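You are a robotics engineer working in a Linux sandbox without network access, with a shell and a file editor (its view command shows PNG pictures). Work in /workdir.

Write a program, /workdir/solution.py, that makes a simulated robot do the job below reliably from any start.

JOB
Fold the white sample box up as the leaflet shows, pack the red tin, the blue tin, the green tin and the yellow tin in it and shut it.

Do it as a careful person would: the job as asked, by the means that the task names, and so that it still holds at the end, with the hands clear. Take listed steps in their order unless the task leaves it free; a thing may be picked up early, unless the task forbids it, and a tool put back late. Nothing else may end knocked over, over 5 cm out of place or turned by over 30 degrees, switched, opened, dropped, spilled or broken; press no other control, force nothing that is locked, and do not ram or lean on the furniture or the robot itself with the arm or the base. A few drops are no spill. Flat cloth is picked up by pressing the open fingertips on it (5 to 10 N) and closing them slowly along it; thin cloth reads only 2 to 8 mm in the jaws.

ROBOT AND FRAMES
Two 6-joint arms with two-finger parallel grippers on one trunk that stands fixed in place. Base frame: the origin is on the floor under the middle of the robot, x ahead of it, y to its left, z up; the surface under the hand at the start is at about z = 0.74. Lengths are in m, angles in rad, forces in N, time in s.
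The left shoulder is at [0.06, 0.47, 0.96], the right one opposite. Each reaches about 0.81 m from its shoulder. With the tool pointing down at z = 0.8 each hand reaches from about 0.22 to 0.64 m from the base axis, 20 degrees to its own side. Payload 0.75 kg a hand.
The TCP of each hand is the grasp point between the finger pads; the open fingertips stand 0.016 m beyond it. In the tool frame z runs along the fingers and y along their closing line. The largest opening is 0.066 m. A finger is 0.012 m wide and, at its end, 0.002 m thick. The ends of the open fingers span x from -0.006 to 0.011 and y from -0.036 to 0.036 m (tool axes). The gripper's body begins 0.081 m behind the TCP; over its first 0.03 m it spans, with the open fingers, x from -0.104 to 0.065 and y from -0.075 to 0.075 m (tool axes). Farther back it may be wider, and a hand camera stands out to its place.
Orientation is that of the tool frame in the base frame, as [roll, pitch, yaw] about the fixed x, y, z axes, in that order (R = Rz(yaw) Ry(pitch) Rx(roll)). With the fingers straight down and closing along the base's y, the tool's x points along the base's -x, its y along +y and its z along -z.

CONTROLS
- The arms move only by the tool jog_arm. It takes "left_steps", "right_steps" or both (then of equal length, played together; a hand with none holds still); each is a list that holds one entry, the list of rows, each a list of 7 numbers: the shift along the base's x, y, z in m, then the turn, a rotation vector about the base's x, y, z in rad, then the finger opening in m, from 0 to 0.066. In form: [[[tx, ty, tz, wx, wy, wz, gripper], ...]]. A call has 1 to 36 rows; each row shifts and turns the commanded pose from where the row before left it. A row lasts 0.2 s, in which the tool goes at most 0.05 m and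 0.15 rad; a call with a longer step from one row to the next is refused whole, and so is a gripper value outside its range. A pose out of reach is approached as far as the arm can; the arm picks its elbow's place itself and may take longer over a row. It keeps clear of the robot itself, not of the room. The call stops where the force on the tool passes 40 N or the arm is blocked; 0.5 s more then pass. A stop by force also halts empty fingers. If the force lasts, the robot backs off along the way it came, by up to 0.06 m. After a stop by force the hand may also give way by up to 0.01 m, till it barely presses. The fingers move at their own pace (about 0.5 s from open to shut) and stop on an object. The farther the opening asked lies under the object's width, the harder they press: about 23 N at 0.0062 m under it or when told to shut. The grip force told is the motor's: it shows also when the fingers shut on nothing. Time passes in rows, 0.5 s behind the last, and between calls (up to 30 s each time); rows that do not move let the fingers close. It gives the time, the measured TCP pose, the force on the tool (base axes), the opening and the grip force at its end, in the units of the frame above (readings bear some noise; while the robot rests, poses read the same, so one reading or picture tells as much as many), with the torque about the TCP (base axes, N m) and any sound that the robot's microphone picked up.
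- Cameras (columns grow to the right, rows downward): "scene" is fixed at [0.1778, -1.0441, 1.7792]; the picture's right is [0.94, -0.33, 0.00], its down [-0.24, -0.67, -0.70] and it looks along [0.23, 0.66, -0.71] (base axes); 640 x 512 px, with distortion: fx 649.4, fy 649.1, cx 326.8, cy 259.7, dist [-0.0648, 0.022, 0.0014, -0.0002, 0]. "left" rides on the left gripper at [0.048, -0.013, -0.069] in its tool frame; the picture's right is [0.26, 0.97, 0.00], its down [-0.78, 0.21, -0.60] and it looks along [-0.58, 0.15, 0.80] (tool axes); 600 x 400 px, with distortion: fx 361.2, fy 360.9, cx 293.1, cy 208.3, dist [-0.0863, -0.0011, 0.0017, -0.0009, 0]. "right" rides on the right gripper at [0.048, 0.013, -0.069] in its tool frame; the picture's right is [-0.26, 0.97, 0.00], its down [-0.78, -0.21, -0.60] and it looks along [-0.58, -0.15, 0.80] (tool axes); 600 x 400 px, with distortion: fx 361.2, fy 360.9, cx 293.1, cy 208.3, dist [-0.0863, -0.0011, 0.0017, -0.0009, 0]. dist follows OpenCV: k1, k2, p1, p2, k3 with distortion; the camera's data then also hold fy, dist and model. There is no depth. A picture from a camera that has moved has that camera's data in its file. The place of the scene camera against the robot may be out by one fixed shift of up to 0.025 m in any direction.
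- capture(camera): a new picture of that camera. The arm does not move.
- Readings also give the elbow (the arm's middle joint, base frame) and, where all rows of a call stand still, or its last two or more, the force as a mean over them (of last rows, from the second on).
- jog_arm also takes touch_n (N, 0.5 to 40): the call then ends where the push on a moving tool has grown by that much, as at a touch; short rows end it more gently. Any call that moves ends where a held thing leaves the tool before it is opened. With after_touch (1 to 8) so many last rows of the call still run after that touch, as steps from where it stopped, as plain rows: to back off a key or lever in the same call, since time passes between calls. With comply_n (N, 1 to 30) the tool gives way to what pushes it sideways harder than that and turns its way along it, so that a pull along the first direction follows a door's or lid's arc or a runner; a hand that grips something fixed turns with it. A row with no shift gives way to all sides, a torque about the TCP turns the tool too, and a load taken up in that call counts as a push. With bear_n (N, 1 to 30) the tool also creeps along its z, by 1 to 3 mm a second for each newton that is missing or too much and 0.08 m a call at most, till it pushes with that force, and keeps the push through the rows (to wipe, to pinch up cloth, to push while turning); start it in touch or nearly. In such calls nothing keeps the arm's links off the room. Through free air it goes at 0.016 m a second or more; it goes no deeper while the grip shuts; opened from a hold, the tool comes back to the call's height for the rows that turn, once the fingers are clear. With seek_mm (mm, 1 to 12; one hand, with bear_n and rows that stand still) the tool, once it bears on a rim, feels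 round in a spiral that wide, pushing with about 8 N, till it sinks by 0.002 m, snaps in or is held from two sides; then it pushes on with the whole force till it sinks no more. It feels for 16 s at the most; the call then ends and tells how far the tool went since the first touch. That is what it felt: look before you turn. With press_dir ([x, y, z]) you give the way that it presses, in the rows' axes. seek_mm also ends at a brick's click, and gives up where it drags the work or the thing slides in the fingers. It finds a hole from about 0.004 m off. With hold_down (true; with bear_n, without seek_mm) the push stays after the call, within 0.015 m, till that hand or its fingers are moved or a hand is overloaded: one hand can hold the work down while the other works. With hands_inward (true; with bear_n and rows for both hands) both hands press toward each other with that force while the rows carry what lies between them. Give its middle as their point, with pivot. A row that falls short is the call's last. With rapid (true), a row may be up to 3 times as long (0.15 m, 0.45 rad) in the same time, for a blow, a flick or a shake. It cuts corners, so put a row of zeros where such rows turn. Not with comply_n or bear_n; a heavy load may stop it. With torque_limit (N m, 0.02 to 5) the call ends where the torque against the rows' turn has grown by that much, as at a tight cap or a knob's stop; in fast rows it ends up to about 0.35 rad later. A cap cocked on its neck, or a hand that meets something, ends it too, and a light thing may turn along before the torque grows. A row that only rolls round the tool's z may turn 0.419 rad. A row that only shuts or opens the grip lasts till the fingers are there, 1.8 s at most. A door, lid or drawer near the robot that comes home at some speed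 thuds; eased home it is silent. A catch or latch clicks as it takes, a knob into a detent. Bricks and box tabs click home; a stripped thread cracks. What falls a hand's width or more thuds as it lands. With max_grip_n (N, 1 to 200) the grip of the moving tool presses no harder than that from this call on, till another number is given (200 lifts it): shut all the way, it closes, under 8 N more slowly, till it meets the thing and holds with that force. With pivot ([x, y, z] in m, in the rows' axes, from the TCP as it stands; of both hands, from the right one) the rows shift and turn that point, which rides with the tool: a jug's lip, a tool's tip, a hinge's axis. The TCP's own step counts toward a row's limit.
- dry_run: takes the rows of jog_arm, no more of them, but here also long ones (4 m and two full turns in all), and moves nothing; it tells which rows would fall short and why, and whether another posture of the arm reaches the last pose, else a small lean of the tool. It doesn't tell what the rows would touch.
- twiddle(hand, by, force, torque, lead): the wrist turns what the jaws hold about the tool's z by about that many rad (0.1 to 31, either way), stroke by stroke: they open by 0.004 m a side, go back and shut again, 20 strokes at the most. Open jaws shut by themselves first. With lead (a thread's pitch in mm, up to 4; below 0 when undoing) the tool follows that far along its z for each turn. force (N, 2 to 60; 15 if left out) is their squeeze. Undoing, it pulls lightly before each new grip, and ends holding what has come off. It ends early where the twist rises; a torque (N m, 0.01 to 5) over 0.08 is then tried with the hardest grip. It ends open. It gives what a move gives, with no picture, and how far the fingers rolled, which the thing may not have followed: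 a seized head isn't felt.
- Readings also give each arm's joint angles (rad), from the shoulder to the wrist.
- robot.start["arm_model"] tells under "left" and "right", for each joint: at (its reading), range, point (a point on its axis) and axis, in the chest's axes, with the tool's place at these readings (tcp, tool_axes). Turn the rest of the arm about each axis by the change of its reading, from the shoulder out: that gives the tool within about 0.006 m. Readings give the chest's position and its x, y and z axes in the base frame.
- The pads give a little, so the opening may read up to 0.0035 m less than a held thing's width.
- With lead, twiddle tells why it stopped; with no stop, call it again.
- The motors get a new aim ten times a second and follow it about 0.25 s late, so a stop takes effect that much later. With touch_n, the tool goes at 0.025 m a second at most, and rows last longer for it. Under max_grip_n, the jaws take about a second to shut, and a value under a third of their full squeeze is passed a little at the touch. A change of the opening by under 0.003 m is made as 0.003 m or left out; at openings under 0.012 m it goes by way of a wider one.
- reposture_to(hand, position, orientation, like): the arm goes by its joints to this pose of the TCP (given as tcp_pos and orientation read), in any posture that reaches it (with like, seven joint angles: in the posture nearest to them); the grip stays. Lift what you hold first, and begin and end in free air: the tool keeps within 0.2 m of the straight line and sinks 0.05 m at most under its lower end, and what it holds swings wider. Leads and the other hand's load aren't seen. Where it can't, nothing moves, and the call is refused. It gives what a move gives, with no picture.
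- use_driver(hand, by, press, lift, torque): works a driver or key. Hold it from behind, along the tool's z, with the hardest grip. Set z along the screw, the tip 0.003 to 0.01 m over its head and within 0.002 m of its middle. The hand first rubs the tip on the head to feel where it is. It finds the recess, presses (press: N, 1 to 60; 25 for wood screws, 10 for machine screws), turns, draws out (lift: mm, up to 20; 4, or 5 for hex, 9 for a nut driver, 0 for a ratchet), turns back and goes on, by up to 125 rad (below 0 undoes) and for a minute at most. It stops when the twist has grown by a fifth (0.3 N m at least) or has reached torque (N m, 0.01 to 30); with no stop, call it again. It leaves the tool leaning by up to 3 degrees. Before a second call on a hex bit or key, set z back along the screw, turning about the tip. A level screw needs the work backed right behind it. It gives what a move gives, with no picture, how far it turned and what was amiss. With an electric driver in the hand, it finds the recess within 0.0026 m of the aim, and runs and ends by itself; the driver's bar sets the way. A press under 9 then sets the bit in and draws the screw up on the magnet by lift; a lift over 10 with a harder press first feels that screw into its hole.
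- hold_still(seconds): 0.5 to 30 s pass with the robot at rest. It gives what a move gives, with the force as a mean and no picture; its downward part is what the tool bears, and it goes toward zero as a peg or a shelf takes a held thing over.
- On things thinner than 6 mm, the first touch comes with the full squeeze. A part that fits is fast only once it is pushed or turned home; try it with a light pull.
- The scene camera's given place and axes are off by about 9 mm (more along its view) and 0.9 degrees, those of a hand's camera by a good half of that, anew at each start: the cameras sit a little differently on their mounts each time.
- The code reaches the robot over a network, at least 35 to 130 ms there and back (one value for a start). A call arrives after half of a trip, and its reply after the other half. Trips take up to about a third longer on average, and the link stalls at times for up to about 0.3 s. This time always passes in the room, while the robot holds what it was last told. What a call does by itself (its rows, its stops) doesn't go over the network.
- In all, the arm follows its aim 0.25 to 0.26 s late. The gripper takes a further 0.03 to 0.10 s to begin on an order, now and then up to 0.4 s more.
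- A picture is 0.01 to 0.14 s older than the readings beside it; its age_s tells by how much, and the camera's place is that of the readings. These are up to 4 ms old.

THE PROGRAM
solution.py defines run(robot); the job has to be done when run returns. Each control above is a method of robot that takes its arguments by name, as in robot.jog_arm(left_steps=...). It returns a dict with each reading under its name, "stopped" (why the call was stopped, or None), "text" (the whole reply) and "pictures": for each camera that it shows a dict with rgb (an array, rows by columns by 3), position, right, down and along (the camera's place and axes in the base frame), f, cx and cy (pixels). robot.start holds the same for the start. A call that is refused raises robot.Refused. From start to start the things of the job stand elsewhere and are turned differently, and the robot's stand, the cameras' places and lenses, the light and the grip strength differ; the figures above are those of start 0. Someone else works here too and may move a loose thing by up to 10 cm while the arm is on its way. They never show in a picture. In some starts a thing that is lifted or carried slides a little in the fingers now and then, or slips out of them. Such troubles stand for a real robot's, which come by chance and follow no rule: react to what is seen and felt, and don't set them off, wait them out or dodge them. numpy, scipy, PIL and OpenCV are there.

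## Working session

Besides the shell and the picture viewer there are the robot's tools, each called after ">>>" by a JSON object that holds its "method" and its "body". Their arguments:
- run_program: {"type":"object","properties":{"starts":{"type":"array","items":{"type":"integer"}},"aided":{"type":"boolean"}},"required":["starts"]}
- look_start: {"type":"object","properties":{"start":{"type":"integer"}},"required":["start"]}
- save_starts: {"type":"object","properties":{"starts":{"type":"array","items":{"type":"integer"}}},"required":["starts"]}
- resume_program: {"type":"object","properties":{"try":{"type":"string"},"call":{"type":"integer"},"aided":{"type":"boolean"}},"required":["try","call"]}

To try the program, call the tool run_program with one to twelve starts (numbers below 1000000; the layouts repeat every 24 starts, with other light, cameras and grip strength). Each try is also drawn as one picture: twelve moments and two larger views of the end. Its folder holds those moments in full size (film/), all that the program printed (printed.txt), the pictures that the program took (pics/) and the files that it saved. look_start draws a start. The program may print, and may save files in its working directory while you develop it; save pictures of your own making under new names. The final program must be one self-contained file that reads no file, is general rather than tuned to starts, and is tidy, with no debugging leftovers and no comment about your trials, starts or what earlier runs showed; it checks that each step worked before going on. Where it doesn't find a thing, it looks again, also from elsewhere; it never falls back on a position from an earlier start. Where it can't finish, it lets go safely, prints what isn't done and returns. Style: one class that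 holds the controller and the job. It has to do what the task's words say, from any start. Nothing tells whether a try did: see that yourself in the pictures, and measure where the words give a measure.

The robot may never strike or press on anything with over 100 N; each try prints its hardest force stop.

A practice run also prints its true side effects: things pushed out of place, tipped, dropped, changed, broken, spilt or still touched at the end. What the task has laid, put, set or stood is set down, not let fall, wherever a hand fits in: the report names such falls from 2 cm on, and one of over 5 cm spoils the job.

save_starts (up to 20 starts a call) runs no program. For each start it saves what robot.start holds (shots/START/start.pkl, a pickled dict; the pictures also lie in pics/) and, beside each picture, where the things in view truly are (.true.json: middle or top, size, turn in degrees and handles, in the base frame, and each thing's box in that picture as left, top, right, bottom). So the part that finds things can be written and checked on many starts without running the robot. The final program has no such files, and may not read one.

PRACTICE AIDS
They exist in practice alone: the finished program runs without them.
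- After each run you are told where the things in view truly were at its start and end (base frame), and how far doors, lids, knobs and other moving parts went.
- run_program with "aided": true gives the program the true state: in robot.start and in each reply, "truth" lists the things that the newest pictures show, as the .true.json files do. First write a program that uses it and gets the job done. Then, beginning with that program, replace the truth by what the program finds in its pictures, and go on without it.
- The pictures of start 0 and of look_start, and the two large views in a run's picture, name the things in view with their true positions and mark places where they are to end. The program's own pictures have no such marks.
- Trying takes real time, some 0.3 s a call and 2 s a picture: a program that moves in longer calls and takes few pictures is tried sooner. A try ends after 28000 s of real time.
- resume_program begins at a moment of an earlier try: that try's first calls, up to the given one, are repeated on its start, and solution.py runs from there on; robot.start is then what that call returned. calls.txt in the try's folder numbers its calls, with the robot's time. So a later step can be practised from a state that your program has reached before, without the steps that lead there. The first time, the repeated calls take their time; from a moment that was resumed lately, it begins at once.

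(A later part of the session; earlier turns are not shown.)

```bash
cd /workdir && cat dev/job.py && sed -n 1,270p dev/fold.py
```

```text
    # ------------------------------------------------------------------ getting ready

    def viewpoint(self, hand, target, axes, distance):
        """Place of the fingertips at which the camera has a target in the free part of its picture."""
        ray = self.turn(CAMERA_TURN[hand]) @ self.unit([0, -0.18, 1])
        return target - axes @ (CAMERA_PLACE[hand] - TIP + distance * ray)

    def point_camera(self, hand, target, azimuth, slant, distance):
        """Has a camera look at a target toward an azimuth, slanting from straight down (degrees)."""
        to_tool = self.tool_axes(self.turn(CAMERA_TURN[hand]) @ [0, -0.1, 1], Y).T

        def path(sight):
            axes = sight @ to_tool
            return [(target - distance * sight[:, 2] - axes @ (CAMERA_PLACE[hand] - TIP), axes, OPEN)]

        wishes = [self.pointing(azimuth, slant, roll) for roll in (0, 20, -20, 40, -40, 65, -65, 90)]
        self.travel(hand, *path(self.choose(hand, wishes, path, None, 0.03))[0])

    def sights(self, hand, watching):
        """Targets (mm from the box's middle), azimuths, slants and distances from which a hand sees its work."""
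        lid = self.angle("back") + self.angle("lid")
        if watching:
            return [((0, 0, 20), -25, 30, 0.4), ((0, 0, 20), -45, 25, 0.42), ((0, 0, 20), -10, 35, 0.38)]
        if hand == "right" and lid > 140:
            return [((0, -60, 50), 90, 55, 0.22), ((0, -50, 50), 60, 50, 0.25), ((0, -50, 50), 110, 45, 0.25)]
        if hand == "left" and 15 < lid < 140:
            return [((0, 110, 70), -10, 30, 0.34), ((0, 110, 70), -90, 5, 0.35), ((0, 110, 70), -45, 35, 0.36)]
        side = SIDE[hand]
        return [((0, 35 * side, 20), -90 * side, 22, 0.27), ((0, 35 * side, 20), -55 * side, 30, 0.28),
                ((0, 35 * side, 20), -110 * side, 38, 0.27)]

    def look(self, hand, watching=False):
        """Fits the box to what a hand's camera shows of it."""
        for target, azimuth, slant, distance in self.sights(hand, watching):
            self.point_camera(hand, self.at(*target), azimuth + np.degrees(self.box_yaw()), slant, distance)
            if self.refit(self.snap(hand)):
                self.touched = ()
                return
        raise Unfinished("the box was not recognised")

    def look_for_blank(self):
        """Returns a view from high up in which the flat blank was found."""
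        for hand, target in (("left", (0.46, 0.06)), ("right", (0.42, 0.0)), ("left", (0.36, 0.2)),
                             ("right", (0.4, -0.15)), ("left", (0.55, 0.1))):
            self.park(OTHER[hand])
            axes = self.pointing(-50 * SIDE[hand], 0)
            self.travel(hand, self.viewpoint(hand, np.array([*target, TABLE]), axes, 0.38), axes, OPEN)
            view = self.snap(hand)
            if self.sight_blank(view):
                return view
        raise Unfinished("the flat box was not found")

    def survey_poses(self, hand, count, seed):
        """Poses, as unlike one another as can be, from which the camera sees much of the blank."""
        random = np.random.default_rng(seed)
        card, poses = self.card_points(), []
        for _ in range(4000):
            azimuth, tilt, roll, distance = random.uniform([-90, -5, -180, 0.2], [90, 45, 180, 0.29])
            axes = self.pointing(azimuth - 50 * SIDE[hand], tilt, roll)
            place = self.viewpoint(hand, self.at(0, random.uniform(-50, 110), 0), axes, distance)
            q = self.joints_for(hand, place, axes)
            if (self.joint_room(q) > 0.12 and place[2] > 0.83 and self.camera(hand, q)[1][2] @ [0, -0.18, 1] < -0.7
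                    and self.free_gap(hand, q, OPEN, card) > 0.05):
                poses.append((place, axes, q))
            if len(poses) == 120:
                break
        chosen = poses[:1]
        while 0 < len(chosen) < count:
            chosen.append(max(poses, key=lambda a: min(np.linalg.norm((a[2] - b[2]) * [3, 2, 1, 1, 1, 0.5])
                                                       for b in chosen)))
        return sorted(chosen, key=lambda pose: pose[2][5])

    def survey(self, count):
        """Finds the blank and, from so many views of it by each camera, where the hands truly are."""
        for attempt in range(3):
            views = [self.look_for_blank()]
            for hand in HANDS:
                self.park(OTHER[hand])
                for place, axes, _ in self.survey_poses(hand, count + attempt, attempt):
                    self.travel(hand, place, axes)
                    view, box = self.snap(hand), (self.box_place, self.box_axes)
                    if self.sight_blank(view):
                        views.append(view)
                    self.box_place, self.box_axes = box
            while min(sum(view["hand"] == hand for view in views) for hand in HANDS) > count / 2:
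                shares = self.calibrate(views)
                if min(shares) > 0.8:
                    return
                del views[int(np.argmin(shares))]
        raise Unfinished("the arms could not be calibrated on the flat box")

    def get_ready(self):
        for hand in HANDS:
            self.take_over(hand)
        self.clear()
        self.survey(6)

    def lay_out(self):
        """Finds the tins, and from them the leaflet beyond and a working place for the box beside them."""
        for colour in TINS:
            if colour not in self.tins:
                self.find_tin(colour)
        x, y = np.transpose(list(self.tins.values()))
        self.leaflet_foot = max(x.max(), np.median(x) + 0.117) + 0.075
        self.bench = np.array([BENCH[0], np.clip(y[np.argsort(np.abs(x - BENCH[0]))[:2]].max() + 0.24, BENCH[1], 0.03)])

    def bring_blank(self):
        """Brings the blank to its working place, where it lies flat on the bare table, and calibrates on it anew."""
        self.place_box("left")
        self.free_blank()
        self.survey(9)

    # ------------------------------------------------------------------ handling the box

    @staticmethod
    def finger_at(point, axes, toward, opening=OPEN):
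        """The pose that has one fingertip at a point and the other one toward a direction from it."""
        return point + axes[:, 1] * np.sign(axes[:, 1] @ toward) * opening / 2, axes, opening

    def corner_at(self, point, axes, toward, opening=OPEN):
        """The pose that has the lower corner of one fingertip at a point."""
        return self.finger_at(point + CORNER * axes[:, 0] * np.sign(axes[2, 0]), axes, toward, opening)

    @staticmethod
    def shifted(pose, shift):
        return pose[0] + shift, *pose[1:3], 0 * Z

    @staticmethod
    def dwell(pose, seconds):
        return [pose] * round(seconds / ROW)

    def work(self, hand, poses, step=0.006, **options):
        """Moves one hand while the other one, if it holds the box down, bears against its pushes."""
        holder = OTHER[hand]
        tracks = {hand: self.line(hand, poses, step)}
        if self.force[holder][2] == -HOLD:
            tracks[holder] = [(self.goal[holder], self.grip[holder], -HOLD * Z - force * [0.7, 0.7, 0])
                              for _, _, force in tracks[hand]]
        self.drive(tracks, **options)

    def perform(self, hand, wishes, path, step=0.006, moving=None):
        """Goes to the start of path(axes) and along it, with the first wished axes that suit; returns them."""
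        axes = self.choose(hand, wishes, path, moving)
        poses = path(axes)
        self.travel(hand, *poses[0][:3])
        self.work(hand, poses[1:], step)
        return axes

    def lift_off(self, hand, height=0.05):
        place, axes = self.tip(hand, self.goal[hand])
        self.move(hand, (place, axes, self.grip[hand], 0 * Z), (place + 0.006 * Z, axes), (place + height * Z, axes),
                  step=0.012)

    def back_off(self, first):
        """After a stop, lets go of the card and draws the hands back along their fingers."""
        for hand in (first, OTHER[first]):
            place, axes = self.tip(hand)
            if self.free_gap(hand, self.joints(hand), self.grip[hand], self.card_points()) < 0.02:
                opening = min(self.reading[hand + "_grip_width"] + 0.012 * (hand == first), OPEN)
                with contextlib.suppress(Stopped):
                    self.move(hand, *self.dwell((place, axes, max(opening, 0), 0 * Z), 0.6),
                              (place - 0.04 * axes[:, 2] + 0.01 * Z, axes))

    def dragging(self, places, axes):
        """Poses that come down on the card with the shut fingers, drag it through some places and rise again."""
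        pulls = 2.5 * self.unit(np.gradient(places, axis=0))
        first, last = (places[0], axes, 0, -7 * Z), (places[-1], axes, 0, -7 * Z)
        return [self.shifted(first, 0.06 * Z), self.shifted(first, 0.006 * Z), self.shifted(first, 0),
                *self.dwell(first, 0.6), *((place, axes, 0, pull - 7 * Z) for place, pull in zip(places, pulls)),
                *self.dwell(last, 0.6), self.shifted(last, 0), self.shifted(last, 0.06 * Z)]

    def reaching(self, hand, place, tilt):
        """Tool axes that lean away from a hand's shoulder toward a place, the best first."""
        x, y, _ = place - SHOULDER[hand]
        return self.around(np.degrees(np.arctan2(y, x) - self.box_yaw()), tilt, (30, 20))

    def askew(self):
        """The box's turn from square, for as long as two hands fit on it to set it right."""
        return self.box_yaw() if self.angle("front") < 20 else 0.0

    def slide_box(self):
        """Drags the box under the fingertips to its working place, square to the robot."""
        middle, yaw = self.at(0, 0, 2), self.askew()
        shift = np.r_[self.bench - middle[:2], 0]
        shares = np.linspace(0, 1, int((1.5 * np.linalg.norm(shift) + 0.15 * abs(yaw)) / 0.005) + 4)
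        tracks = {}
        for hand, y in (("right", -30), ("left", 150)) if yaw else (("right", 12),):
            places = [middle + shift * [share, min(1.5 * share, 1), 0]
                      + self.turn(-Z * yaw * share) @ (self.at(0, y, 2) - middle) for share in shares]
            path = functools.partial(self.dragging, np.array(places))
            poses = path(self.choose(hand, self.around(-75 * SIDE[hand] - np.degrees(yaw) / 2, 30, (40, 20)), path))
            self.travel(hand, *poses[0][:3])
            tracks[hand] = self.line(hand, poses[1:], 0.01)
        self.drive(tracks)
        self.box_place, self.box_axes = self.box_place + shift, self.turn(-Z * yaw) @ self.box_axes

    def place_box(self, hand):
        """Looks at the box, and slides it to its working place if it is not there."""
        for allowed in (0.009, 0.009, 0.012, 0.015, 0.02):
            self.park(OTHER[hand])
            self.look(hand)
            if np.abs(self.box_place[:2] - self.bench).max() < allowed and abs(self.askew()) < 7 * allowed:
                return
            self.park("left")
            self.slide_box()
        raise Unfinished("the box could not be slid to where both hands reach it")

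    def holds(self, hand, x, y):
        miss = np.abs(self.tip(hand)[0] - self.at(x, y, 3))
        return self.force[hand].any() and np.all(miss < [0.015, 0.015, 0.008]) and abs(self.askew()) < 0.15

    def hold(self, hand, x, y):
        """Holds the box's floor down with the shut fingers."""
        if self.holds(hand, x, y):
            return
        if self.force[OTHER[hand]].any():
            self.clear()
        self.park(OTHER[hand])
        if self.force[hand].any():
            self.lift_off(hand, 0.07)
        self.place_box(hand)
        self.park(OTHER[hand])
        place = self.at(x, y, 2)
        self.perform(hand, self.around(-80 * SIDE[hand], 40),
                     lambda axes: [(place + height * Z, axes, 0) for height in (0.06, 0.006, 0.002, 0)], 0.01)
        self.press(hand, -HOLD * Z)

    def free_blank(self):
        """Draws a cloth that lies on the blank's far edge, or under it, back to its own side of the table."""
        for _ in range(4):
            self.park("right")
            views = []
            for y, azimuth in ((150, -10), (50, -35), (-40, -50)):
                self.point_camera("left", self.at(130, y, 0), azimuth, 25, 0.3)
                views.append(self.snap("left"))
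            cloth, apart = self.find_cloth(views)
            caught, bare = cloth[apart < 0.012], cloth[apart > 0.012]
            if len(caught) < 3 or not len(bare):
                return
            start = bare[np.argsort(np.linalg.norm(bare - cloth[apart.argmin()], axis=1))[:12]].mean(0)
            hand = "left" if start[1] > -0.02 else "right"
            with contextlib.suppress(Stopped):
                self.hold(OTHER[hand], -20, np.clip(self.in_box(start)[1], -50, 50))
                self.perform(hand, self.reaching(hand, start, 30),
                             functools.partial(self.dragging, np.linspace(start, start + 0.06 * X, 15)), 0.01)
            self.clear()

    def achieve(self, what, hand, spot, panels, plan, *arguments, tries=6):
        """With the box held down at a spot, looks at it and does to some panels what plan() names, till that is None.

        A move that has to be repeated is made with more force, and one that was stopped with less.
        """
        self.effort, last = dict.fromkeys(HANDS, 1.0), None
        for attempt in range(tries + 1):
            try:
                self.hold(OTHER[hand], *spot)
                self.look(hand)
                action = plan()
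                if action is None:
                    return
                if attempt < tries and self.holds(OTHER[hand], *spot):
                    self.effort[hand] *= 1.12 if action == last else 1
                    self.touched, last = panels, action
                    action(hand, *arguments)
            except Stopped:
                last = None
                self.back_off(hand)
        raise Unfinished(what)

    # ------------------------------------------------------------------ sides and ears

    def side_wishes(self, hand, sign):
        lean = self.turn(self.box_axes[:, 1] * np.radians(6 * sign))
        return [lean @ axes for axes in self.around(-90 * SIDE[hand], 30, (0, 10))]

    def pry_side(self, hand, name, sign):
        """Lifts a flat side by the grip of a fingertip's corner on its edge."""
        inward = -sign * self.box_axes[:, 0]

        def pose(axes, depth, angle, push=0, lift=0):
            point = self.on(name, (sign * (130.8 - depth), -55, -1.5), angle)
            return *self.corner_at(point, axes, inward), self.panel_axes(name, angle) @ [-sign * push, 0, lift]

        def path(axes):
            first, last = pose(axes, -6, 0), pose(axes, 1, 35)
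            return [self.shifted(first, 0.02 * Z), *self.dwell(first, 0.6), pose(axes, -4, 0, 0, -3),
                    pose(axes, 1, 0, 12, -4), *(pose(axes, 1, angle, 12, 4) for angle in (5, 15, 25, 35)),
                    last, self.shifted(last, -0.015 * inward), self.shifted(last, 0.012 * Z - 0.015 * inward)]

        self.perform(hand, self.side_wishes(hand, sign), path, 0.003)
        self.expect({name: 15})

    def sweep_side(self, hand, name, sign):
        """Sweeps a side that is off the table past upright with the inside of a finger."""
        inward, now = -sign * self.box_axes[:, 0], self.angle(name)

        def pose(axes, angle, push=0):
            point = self.on(name, (sign * 130.8, -45, -1.5), angle) - 0.012 * Z
            if angle > 90:
                point = self.on(name, (sign * 118.8, -45, -1.5), angle)
            point[2] = max(point[2], TABLE + 0.001)
            return *self.finger_at(point, axes, inward), push * self.face(name, max(angle, 60))

        def path(axes):
            first = pose(axes, now)
            return [self.shifted(first, 0.03 * Z - 0.009 * inward),
                    *self.dwell(self.shifted(first, -0.009 * inward), 0.6), first,
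                    *(pose(axes, angle, 5) for angle in np.linspace(now, 125, 10)), *self.dwell(pose(axes, 125, 5), 1),
                    pose(axes, 90), pose(axes, 50), self.shifted(pose(axes, 50), 0.035 * Z)]

        self.perform(hand, self.side_wishes(hand, sign), path, 0.005)
        self.expect({name: 65})

    def crease_side(self, hand, name, sign):
        """Presses a side nearly flat onto the floor, so that it springs back to upright."""
        inward, now = -sign * self.box_axes[:, 0], self.angle(name)

        def pose(axes, angle, push=0, off=0):
            point = self.on(name, (sign * 121, -45, -1.5), angle) - off * inward
            return *self.corner_at(point, axes, inward, 0.02 + off), push * self.face(name, angle)

        def path(axes):
            first, last = pose(axes, now, 0, 0.012), pose(axes, 85, 0, 0.008)
            return [self.shifted(first, 0.03 * Z), first, pose(axes, max(now, 90), 2),
                    *(pose(axes, angle, push) for angle, push in ((120, 4), (135, 5), (142, 6), (147, 7), (152, 9))),
                    *self.dwell(pose(axes, 160, 12), 6), pose(axes, 135), pose(axes, 100), pose(axes, 85), last,
                    self.shifted(last, 0.03 * Z)]

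        self.perform(hand, self.side_wishes(hand, sign), path, 0.005)
        self.expect({name: 88, name.replace("side", "front ear"): -42, name.replace("side", "back ear"): -42})

    def lift_side(self, which):
        name = "side " + which
        self.achieve(f"the {which} side does not come off the table", "right", (0, -50), (name,),
                     lambda: self.pry_side if self.angle(name) < 8 else None, name, -SIDE[which])

    def fold_side(self, which):
        name = "side " + which

        def plan():
            return self.sweep_side if self.angle(name) < 50 else self.crease_side if self.angle(name) < 84 else None

        self.achieve(f"the {which} side is not upright", "right", (0, -3),
                     (name, "front ear " + which, "back ear " + which), plan, name, -SIDE[which])

    def turn_ear(self, hand, name, side):
        """Pinches an ear from above and turns it well past square."""
        x, y = np.sign(self.outlines[self.names.index(name)].mean(0))
        first = max(self.angle(name), -10)

        def pose(axes, ear, wall, opening=0.001):
            return (self.on(name, (x * 119, y * 105, 0), {name: ear, side: wall}),
                    axes @ self.turn(-Z * np.radians(x * y * max(ear, -10))), opening)

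        def path(axes):
            start, end = pose(axes, self.angle(name), self.angle(side), 0.04), pose(axes, 85, 90, 0.03)
            return [self.shifted(start, 0.03 * Z), *self.dwell(start, 0.4),
                    *self.dwell(pose(axes, first, self.angle(side)), 0.8),
                    *(pose(axes, ear, 84) for ear in np.linspace(first, 148, 9)[1:]),
                    *self.dwell(pose(axes, 148, 84), 4), pose(axes, 125, 85), pose(axes, 105, 86), pose(axes, 85, 90),
                    *self.dwell(end, 0.8), self.shifted(end, 0.03 * Z)]

        away = self.unit((self.on(name, (x * 119, y * 78, 0)) - SHOULDER[hand]) * [1, 1, 0])
        self.perform(hand, [self.tool_axes(lean * away - Z, self.box_axes[:, 0]) for lean in (0, 0.05, 0.1, 0.15)], path)
        self.expect({name: 85})

    def fold_ear(self, end, which):
        name, side = f"{end} ear {which}", "side " + which
        hand, spot = ("right", (30, 62)) if end == "front" else ("left", (30, -58))
        self.achieve(f"the {which} {end} ear is not folded in", hand, spot, (side, name),
                     lambda: self.turn_ear if self.angle(name) < 74 else None, name, side, tries=4)

    # ------------------------------------------------------------------ the double front wall

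    @staticmethod
    def front_at(angles):
        return dict(zip(FRONT, angles))

    def pry_front(self, hand):
        """Lifts the inner wall's edge off the table by the grip of a fingertip's corner."""
        inward = self.box_axes[:, 1]
```

```bash
cd /workdir && sed -n 270,520p dev/fold.py && cat dev/pack.py
```

```text
        inward = self.box_axes[:, 1]

        def pose(axes, depth, angle, push=0, lift=0):
            angles = self.front_at((0, 0.55 * angle, 0.45 * angle))
            return (*self.corner_at(self.on("inner", (0, depth - 163, -1.5), angles), axes, inward),
                    self.panel_axes("inner", angles) @ [0, push, lift])

        def path(axes):
            first, last = pose(axes, -6, 0), pose(axes, 1, 70)
            return [self.shifted(first, 0.03 * Z), *self.dwell(first, 0.6), pose(axes, -4, 0, 0, -3),
                    pose(axes, 1, 0, 10, -4), *(pose(axes, 1, angle, 10, 5) for angle in (8, 20, 35, 50)),
                    *self.dwell(pose(axes, 1, 70, 10, 5), 2.4), last, self.shifted(last, -0.025 * inward)]

        lean = self.turn(self.box_axes[:, 0] * np.radians(8))
        self.perform(hand, [lean @ axes for axes in self.around(0, 5, (0, 10))], path, 0.003)
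        self.expect(self.front_at((2, 20, 8)))

    def raise_front(self, hand):
        """Gets a fingertip under the lifted edge and pushes the front wall up."""
        inward = self.box_axes[:, 1]
        under = self.on("inner", (0, -149.5, -1.5)) * [1, 1, 0] + (TABLE + 0.003) * Z

        def pose(axes, angles, push=2.5):
            angles = self.front_at(angles)
            return (*self.finger_at(self.on("inner", (0, -147.5, -1.5), angles), axes, inward, 0.036),
                    push * self.face("inner", angles))

        def path(axes):
            first, last = self.finger_at(under, axes, inward, 0.036), pose(axes, (45, 15, 6), 0)
            return [self.shifted(first, 0.04 * Z - 0.02 * inward),
                    *self.dwell(self.shifted(first, -0.02 * inward), 0.6), first,
                    *(pose(axes, angles) for angles in ((20, 25, 10), (45, 30, 12), (70, 30, 12))),
                    *self.dwell(pose(axes, (88, 32, 12)), 3), pose(axes, (70, 20, 8), 0), last,
                    self.shifted(last, 0.05 * Z)]

        self.perform(hand, [self.box_axes @ self.pointing(90, 40, 90)], path, 0.005)
        self.expect(self.front_at((50, 26, 4)))

    def roll_front(self, hand):
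        """Rolls the inner wall over the ears with one finger while the other one backs the front wall."""
        across, inward, _ = self.box_axes.T
        now = [self.angle(name) for name in FRONT]

        def between(axes, near, far):
            closing = self.unit(far - near)
            return ((near + far) / 2, self.tool_axes(np.cross(closing, across), closing * (axes[:, 1] @ inward)),
                    np.linalg.norm(far - near))

        def behind(axes, angles, off=0):
            far = self.on("inner", (0, -152.5, -1.5 - off), self.front_at(angles))
            return between(axes, far - 0.04 * self.unit(inward + Z), far)

        def astride(axes, angles, height, off):
            total, angles = sum(angles), self.front_at(angles)
            push = self.unit(self.face("inner", angles) * [1, total < 180, 1])
            return (*between(axes, self.on("front", (0, -81.5 - height, -1.5 - off), angles),
                             self.on("inner", (0, -152.5, -1.5), angles)),
                    push * np.interp(total, [140, 180, 220, 260], [3, 5, 4, 0]))

        def path(axes):
            first = behind(axes, now if sum(now) < 110 else (now[0], 25, 5), 14)
            return [self.shifted(first, 0.03 * Z), first, behind(axes, (max(now[0], 55), 28, 5)),
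                    behind(axes, (max(now[0], 72), 32, 6)),
                    *(astride(axes, angles, height, off) for *angles, height, off in (
                        (85, 42, 8, 30, 4), (86, 60, 10, 26, 3), (86, 78, 12, 22, 2), (86, 95, 14, 20, 2),
                        (87, 97, 28, 18, 1), (88, 96, 42, 17, 1))),
                    *(self.over_front(axes, *stage) for stage in (
                        (15, 26, 4), (5.5, 26, 3), (5.5, 26, 3), (5.5, 26, 0), (6, 21, -1), (6, 21, -1),
                        (7, 17, -2), (7, 17, -2), (7, 13, -2), (7, 10, 0)))]

        return self.perform(hand, self.around(0, 0, (0, 0)), path, 0.004, "front")

    def over_front(self, axes, height, opening, push):
        """The pose with the fingers straight down on both sides of the front wall, the outer one against it."""
        return (self.at(0, opening / 2 - 83.5, height), self.tool_axes(self.box_axes @ [0, -0.04, -1], axes[:, 1]),
                opening / 1000, -push * Z)

    def lock_front(self, hand):
        """Squeezes the rolled wall together, then pushes it down with a light grip until its tabs click."""
        if sum(self.angle(name) for name in FRONT) < 240:
            axes = self.roll_front(hand)
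        else:
            axes = self.perform(hand, self.around(0, 0, (0, 0)), lambda axes: [
                self.shifted(self.over_front(axes, height, 50, 0), -0.006 * self.box_axes[:, 1]) for height in (60, 7)])
        place, axes = self.over_front(axes, 7, 10, 0)[:2]
        self.work(hand, self.dwell((place, axes, 0, 0 * Z), 2.4))
        try:
            self.move(hand, (place, axes, 0, -4 * Z), rest=2, max_grip_n=5)
            for push in (8, 14):
                self.move(hand, (place - 0.004 * Z, axes, 0, -push * Z), rest=2)
        finally:
            self.move(hand, (place, axes, 0.03, 0 * Z), rest=3, max_grip_n=200)
        self.lift_off(hand)
        self.expect(self.front_at((89, 82, 97)) | {name + which: 90 for name in ("side ", "front ear ")
                                                   for which in HANDS})

    def fold_front(self):
        def plan():
            if self.clicks > 1 and sum(self.angle(name) for name in FRONT) > 255:
                return None
            if self.angle("front") > 30:
                return self.lock_front
            return self.pry_front if self.on("inner", (0, -163, -1.5))[2] < TABLE + 0.009 else self.raise_front

        self.clicks = 0
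        self.achieve("the front wall is not locked", "right", (0, 50), FRONT, plan, tries=9)

    # ------------------------------------------------------------------ back wall, wings and flap

    @staticmethod
    def lid_at(back, lid, flap=None):
        return {"back": back, "lid": lid} | ({} if flap is None else {"flap": flap})

    def pry_lid(self, hand):
        """Lifts the flat lid by a fingertip on the edge of its flap."""
        def pose(axes, depth, angle, push=0.0, lift=0):
            angles = self.lid_at(0, angle, 0)
            lean = self.turn(self.box_axes[:, 0] * np.radians(-np.interp(angle, [0, 12, 55, 85], [13, 30, 22, 5])))
            return (*self.finger_at(self.on("flap", (0, 300.5 - depth, -1.5), angles), lean @ axes, -Y),
                    self.panel_axes("lid", angles) @ [0, -push, lift])

        def lift(axes):
            return [self.shifted(pose(axes, -6, 0), 0.03 * Z), *self.dwell(pose(axes, -6, 0), 0.6),
                    pose(axes, -4, 0, 0, -3), pose(axes, 1, 0, 7, -4), pose(axes, 1, 2, 7, 1), pose(axes, 1, 6, 5, 1)]

        axes = self.perform(hand, self.around(0, 0, (0, 10)), lift, 0.003)
        self.work(hand, [*(pose(axes, 2, angle, 2, 1) for angle in (12, 25, 45, 65)),
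                         *self.dwell(pose(axes, 2, 85, 2, 1), 3.6), pose(axes, 0, 85), pose(axes, -25, 80)], 0.008)
        self.expect(self.lid_at(0, 40))

    def pull_lid(self, hand):
        """Pinches the lid from its end and pulls the back wall off the table by it."""
        now = self.angle("back"), self.angle("lid")

        def pose(axes, back, lid, opening=0.0, pull=0, y=262):
            angles = self.lid_at(back, lid)
            lid_axes = self.panel_axes("lid", angles)
            return (self.on("lid", (0, y, 0), angles), lid_axes @ self.panel_axes("lid").T @ axes, opening,
                    pull * lid_axes[:, 1])

        def path(axes):
            return [pose(axes, *now, OPEN, 0, 320), pose(axes, *now, OPEN), *self.dwell(pose(axes, *now), 0.8),
                    pose(axes, 5, 50, 0, 4), pose(axes, 25, 48, 0, 5), pose(axes, 45, 40, 0, 5),
                    *self.dwell(pose(axes, 65, 30, 0, 6), 3.6), pose(axes, 55, 25), pose(axes, 35, 27),
                    *self.dwell(pose(axes, 35, 27, 0.05), 0.8), pose(axes, 35, 27, 0.05, 0, 320)]

        self.perform(hand, [self.tool_axes(-self.panel_axes("lid")[:, 1], self.face("lid"))], path, 0.008, "back")
        self.expect(self.lid_at(30, 33))

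    def push_back(self, hand):
        """Slides the shut fingers down behind the lid and pushes the back wall upright."""
        now = self.angle("back")
        axes = self.box_axes @ self.pointing(-90, 38, 180)

        def pose(name, y, back, lid, off=5, push=0):
            angles = self.lid_at(back, lid)
            return self.on(name, (0, y, -off), angles), axes, 0, push * self.face(name, angles)

        self.travel(hand, *pose("lid", 325, now, self.angle("lid"), 40)[:3])
        self.work(hand, [pose("lid", 255, now, self.angle("lid"), 15), pose("lid", 220, now, 80 - now),
                         pose("lid", 140, now, 80 - now, 8), pose("back", 120, now, 0, 12),
                         pose("back", 114, now + 10, 0, 7, 3), pose("back", 112, 70, 0, 5, 4),
                         *self.dwell(pose("back", 110, 90, 0, 5, 6), 4.6), pose("back", 112, 70, 0),
                         (self.at(0, 170, 50), axes), (self.at(0, 260, 90), axes)], 0.008)
        self.expect(self.lid_at(45, 25))

    def fold_back(self):
        def plan():
            if self.angle("back") + self.angle("lid") < 20:
                return self.pry_lid
            return self.pull_lid if self.angle("back") < 18 else self.push_back if self.angle("back") < 38 else None

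        self.achieve("the back wall is not folded up", "left", (0, 12), ("back", "lid", "flap"), plan, tries=8)

    def twist(self, hand, name, point, bent, rest, lean=0):
        """Pinches a wing or the flap from the lid's end and turns it to the angles bent, then back to those of rest."""
        start = {panel: self.angle(panel) for panel in bent}

        def pose(axes, angles, opening=0.001):
            share = (angles[name] - start[name]) / (bent[name] - start[name])
            turn = self.panel_axes(name, angles) @ self.turn(Z * np.radians(lean) * share) @ self.panel_axes(name).T
            return self.on(name, point, angles), turn @ axes, opening

        def turning(axes, first, last, count):
            return [pose(axes, {panel: first[panel] + (last[panel] - first[panel]) * k / count for panel in first})
                    for k in range(1, count + 1)]

        def path(axes):
            first, last = pose(axes, start, 0.05), pose(axes, rest, 0.03)
            return [self.shifted(first, -0.035 * axes[:, 2]), *self.dwell(first, 0.4),
                    *self.dwell(pose(axes, start), 0.8), *turning(axes, start, bent, 9),
                    *self.dwell(pose(axes, bent), 3), *turning(axes, bent, rest, 4), *self.dwell(last, 0.8),
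                    self.shifted(last, -0.045 * last[1][:, 2])]

        self.perform(hand, [self.tool_axes(-self.panel_axes(name)[:, 1], self.face(name))], path, 0.008, "back")
        self.expect(rest)

    def clip_wing(self, hand, name, sign):
        """Squeezes a half-folded wing flat onto the lid, so that it springs back to square."""
        now, upright = self.angle(name), {"lid": 82 - self.angle("back")}

        def pose(axes, wing, inset, off=0, lid=upright):
            angles = lid | {name: wing}
            near = self.on("lid", (sign * (87.2 - inset), 240, -1.5 - off), angles)
            far = self.on(name, (sign * 109, 240, -1.5 - off), angles)
            down, closing = -self.panel_axes("lid", angles)[:, 1], self.unit(far - near)
            inward = sign * np.cross(down, closing)
            tool = self.tool_axes(down + 0.29 * inward, closing * axes[1, 1])
            return ((near + far) / 2 - CORNER * tool[:, 0] * np.sign(tool[:, 0] @ inward), tool,
                    np.linalg.norm(far - near))

        def path(axes):
            first, flat = pose(axes, now, 8, 12, {}), pose(axes, 175, 22)[:2]
            away = self.shifted(first, -0.03 * first[1][:, 2])
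            return [away, first, pose(axes, now, 8, 0, {}), pose(axes, now, 8),
                    *(pose(axes, wing, np.interp(wing, [now, 150], [8, 22])) for wing in np.linspace(now, 165, 9)[1:]),
                    *self.dwell((*flat, 0), 4), *self.dwell((*flat, 0.02), 0.6),
                    *(pose(axes, wing, 18, 6) for wing in (140, 115, 90)), away]

        self.perform(hand, self.around(0, 0, (0, 0)), path, 0.006, "back")
        self.expect({name: 95, "lid": 32})

    def twist_wing(self, hand, name, sign):
        self.twist(hand, name, (sign * 108, 244, 0), {name: 130}, {name: 74}, -20 * sign)

    def fold_wing(self, which):
        name = "wing " + which

        def plan():
            return self.twist_wing if self.angle(name) < 55 else self.clip_wing if self.angle(name) < 88 else None

        self.achieve(f"the lid's {which} wing is not folded", "left", (0, 12), ("back", "lid", name), plan,
                     name, -SIDE[which])

    def twist_flap(self, hand):
        self.twist(hand, "flap", (-58, 284, 0), self.lid_at(17, 0, 123), self.lid_at(32, 22, 66))

    def fold_flap(self):
        self.achieve("the lid's flap is not folded", "left", (0, 12), ("back", "lid", "flap"),
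                     lambda: self.twist_flap if self.angle("flap") < 45 else None)

    # ------------------------------------------------------------------ the tins

    def sight_tins(self, view):
        """Notes where the tins lie that a view shows whole; returns their colours."""
        hue, saturation, value = cv2.split(cv2.cvtColor(cv2.GaussianBlur(view["rgb"], (0, 0), 1), cv2.COLOR_RGB2HSV))
        lens = np.array([[view["f"], 0, view["cx"]], [0, view["fy"], view["cy"]], [0, 0, 1]])
        eye, axes = view["pose"]
        seen = []
        for colour, (middle, reach, vivid, _) in TINS.items():
            mask = (np.abs((2.0 * hue - middle + 180) % 360 - 180) < reach) & (saturation > 255 * vivid) & (value > 45)
            mask = cv2.morphologyEx(np.uint8(mask), cv2.MORPH_OPEN, np.ones((5, 5)))
            best = 0.8
            for outline in cv2.findContours(mask, cv2.RETR_LIST, cv2.CHAIN_APPROX_NONE)[0]:
                flat = cv2.undistortPoints(np.float32(outline), lens, np.array(view["dist"], float))[:, 0]
                rays = np.c_[flat, np.ones(len(flat))] @ axes.T
                rim = np.float32(eye[:2] + rays[:, :2] * (TIN_LID - eye[2]) / np.minimum(rays[:, 2:], -0.01)) * 1000
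                centre, radius = cv2.minEnclosingCircle(rim)
                fill = cv2.contourArea(rim) / (np.pi * radius ** 2)
                if 20 < radius < 32 and fill > best:
                    best, self.tins[colour] = fill, np.array(centre) / 1000
            if best > 0.8:
                seen.append(colour)
        return seen

    def find_tin(self, colour):
        """Looks for a tin where it was last seen, then over the rest of the table."""
        places = [self.tins[colour]] if colour in self.tins else []
        for place in places + [(0.4, -0.24), (0.56, -0.24), (0.47, -0.16), (0.33, -0.14), (0.4, 0.0), (0.55, -0.05),
                               (0.35, -0.36), (0.52, -0.36)]:
            bearing = np.degrees(np.arctan2(*(place - SHOULDER["right"][:2])[::-1]))
            self.point_camera("right", np.array([*place, TIN_LID]), bearing, 10, 0.27)
            if colour in self.sight_tins(self.snap("right")):
                return
        raise Unfinished(f"the {colour} tin was not found")

    def pick_tin(self, colour, goal):
        """Grips a tin after a last look from close by; returns the tool axes for setting it down, or None."""
        place = np.array([*self.tins[colour], TIN_GRIP])

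        def squared(axes):
            return self.turn(Z * (self.box_yaw() + np.pi / 2 - np.arctan2(axes[1, 2], axes[0, 2]))) @ axes

        def path(axes):
            return [(place + 0.05 * Z, axes, OPEN), (place, axes, OPEN), (goal + 0.05 * Z, squared(axes), OPEN),
                    (goal, squared(axes), OPEN)]

        near_box = np.all(np.abs(self.in_box(place)[:2]) < 135)
        wishes = self.around(90, 15, (0, 10)) if near_box else self.reaching("right", place, 20)
        axes = self.choose("right", wishes, path)
        self.travel("right", place + 0.05 * Z, axes, OPEN)
        if colour not in self.sight_tins(self.snap("right")) or np.linalg.norm(self.tins[colour] - place[:2]) > 0.015:
            return None
        place[:2] = self.tins[colour]
        self.move("right", (place + 0.03 * Z, axes), *self.dwell((place, axes), 0.6),
                  *self.dwell((place, axes, 0.036), 1), step=0.008)
        if self.has_tin():
            return squared(axes)
        self.move("right", *self.dwell((place, axes, OPEN), 0.8), (place + 0.05 * Z, axes), step=0.01)
        return None

    def has_tin(self):
        return self.grip["right"] < 0.04 and 0.042 < self.reading["right_grip_width"] < 0.051

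    def put_tin(self, colour, axes):
        """Carries the held tin low over the front wall and sets it down on the floor of the box."""
        x, y = TINS[colour][3]
        place, held = self.tip("right", self.goal["right"])
        self.carrying = True
        self.move("right", (place + 0.024 * Z, held), step=0.008)
        self.look("left", watching=True)
        self.move("right", (place * [1, 1, 0] + CARRY * Z, held), (self.at(x, y - 10, 0) * [1, 1, 0] + CARRY * Z, axes),
                  (self.at(x, y, 32), axes), step=0.012)
        self.move("right", *self.dwell((self.at(x, y, 6), axes), 0.6))
        self.tins[colour] = self.at(x, y, 0)[:2]
        self.let_tin_go()

    def let_tin_go(self):
        self.carrying = False
        place, axes = self.tip("right", self.goal["right"])
        self.move("right", *self.dwell((place, axes, 0.057, 0 * Z), 1), (place + 0.06 * Z, axes), step=0.01)

    def pack_tin(self, colour):
        x, y = TINS[colour][3]
        for _ in range(7):
            try:
                self.find_tin(colour)
                self.look("left", watching=True)
                if np.linalg.norm(self.tins[colour] - self.at(x, y, 0)[:2]) < 0.009:
                    return
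                axes = self.pick_tin(colour, self.at(x, y, 6))
                if axes is not None:
                    self.put_tin(colour, axes)
            except Stopped:
                self.carrying = False
                self.tins[colour] = self.tip("right")[0][:2]
                if self.has_tin():
                    place, axes = self.tip("right")
                    self.move("right", (place * [1, 1, 0] + (TABLE + 0.006) * Z, axes))
                self.let_tin_go()
        raise Unfinished(f"the {colour} tin is not in its place in the box")

    # ------------------------------------------------------------------ shutting the lid

    def on_lid(self, axes, back, lid, height=60, off=0, push=0, down=0):
        """The pose with one fingertip on the lid, so far from its hinge, and the other one behind the back wall."""
        tilt = min(194 - back - lid, np.interp(back + lid, [80, 125], [50, 62]))
        point = self.on("lid", (0, 120.5 + height, -1.5 - off), self.lid_at(back, lid))
        return (*self.finger_at(point, self.turn(self.box_axes[:, 0] * np.radians(-tilt)) @ axes, Y),
                self.box_axes @ [0, -push, -down])

    def brace_front(self):
        """Puts the shut fingers against the front wall, so that the box cannot slide away."""
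        self.perform("right", self.around(90, 35, (0, 10)),
                     lambda axes: [(self.at(0, y, z), axes, 0) for y, z in ((-102, 60), (-102, 24), (-87, 24))], 0.008)

    def lower_lid(self):
        """Brings the lid down until its flap is just over the front wall; returns the hand's axes for on_lid."""
        back, lid = self.angle("back"), self.angle("lid")

        def path(axes):
            stages = [(back, 100 - back, 55), (back, 120 - back, 55), (60, 68, 55, 0, 2), (75, 62, 56, 0, 2),
                      (88, 60, 58, 0, 2), (90, 68, 60, 0, 2), (90, 77, 60, 0, 1)]
            return [self.on_lid(axes, back, lid, 130, 35), self.on_lid(axes, back, max(lid, 85 - back), 120),
                    *(self.on_lid(axes, *stage) for stage in stages if stage[0] + stage[1] > min(back + lid, 160))]

        axes = self.perform("left", self.around(0, 0, (0, 10)), path, 0.006, "back")
        self.expect(self.lid_at(90, 75))
        return axes

    def tuck_flap(self, lid_axes):
        """Shoves the flap's edge in over the front wall with the right hand, and lets the pressed lid slip it inside."""
        axes, inward = self.tip("right", self.goal["right"])[1], self.box_axes[:, 1]

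        def poses(*stages):
            return [(self.at(0, y, z), axes, 0, push * inward) for y, z, push in stages]

        self.move("right", *poses((-100, 26, 0), (-100, 51, 0), (-85, 51, 0), (-76, 51, 2), (-69, 50, 3)),
                  step=0.004, rest=2)
        self.move("left", self.on_lid(lid_axes, 90, 80, 60, 0, 2, 3), self.on_lid(lid_axes, 90, 83, 60, 0, 2, 5), rest=3)
        self.move("right", *poses((-72, 49, 0), (-76, 49, 0), (-84, 50, 0)), step=0.002)
        self.move("right", *poses((-98, 50, 0), (-98, 26, 0), (-87, 24, 0)))
        self.expect(self.lid_at(90, 85, 93))

    def press_lid(self, axes):
        self.move("left", self.on_lid(axes, 90, 87, 60, 0, 4, 4), *self.dwell(self.on_lid(axes, 90, 90, 60, 0, 4, 10), 6))
        shut = self.on_lid(axes, 90, 90)
        self.move("left", shut, self.shifted(shut, 0.012 * Z + 0.004 * Y), self.shifted(shut, 0.05 * Z + 0.004 * Y))
        self.expect(self.lid_at(87, 93, 86))

    def shut_lid(self):
        for attempt in range(4):
            try:
                self.park("right")
                self.look("left")
                if self.angle("back") + self.angle("lid") > 176 and self.angle("back") > 80:
                    return
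                if attempt < 3:
                    self.touched = ("back", "lid", "flap")
                    self.brace_front()
                    axes = self.lower_lid()
                    self.tuck_flap(axes)
                    self.press_lid(axes)
                    self.move("right", (self.at(0, -105, 26),), (self.at(0, -115, 70),), step=0.01)
            except Stopped:
                self.back_off("right")
        raise Unfinished("the lid is not shut")

    # ------------------------------------------------------------------ the job

    def steps(self):
        yield self.get_ready
        yield self.lay_out
        yield self.bring_blank
        for step, which in itertools.product((self.lift_side, self.fold_side), ("right", "left")):
            yield functools.partial(step, which)
        for end in ("back", "front"):
            for which in ("right", "left"):
                yield functools.partial(self.fold_ear, end, which)
        yield self.fold_front
        self.bench = np.array(BENCH)
        yield self.fold_back
        for which in ("right", "left"):
            yield functools.partial(self.fold_wing, which)
        yield self.fold_flap
        yield self.clear
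        for colour in TINS:
            yield functools.partial(self.pack_tin, colour)
        yield self.shut_lid
        yield self.clear
```

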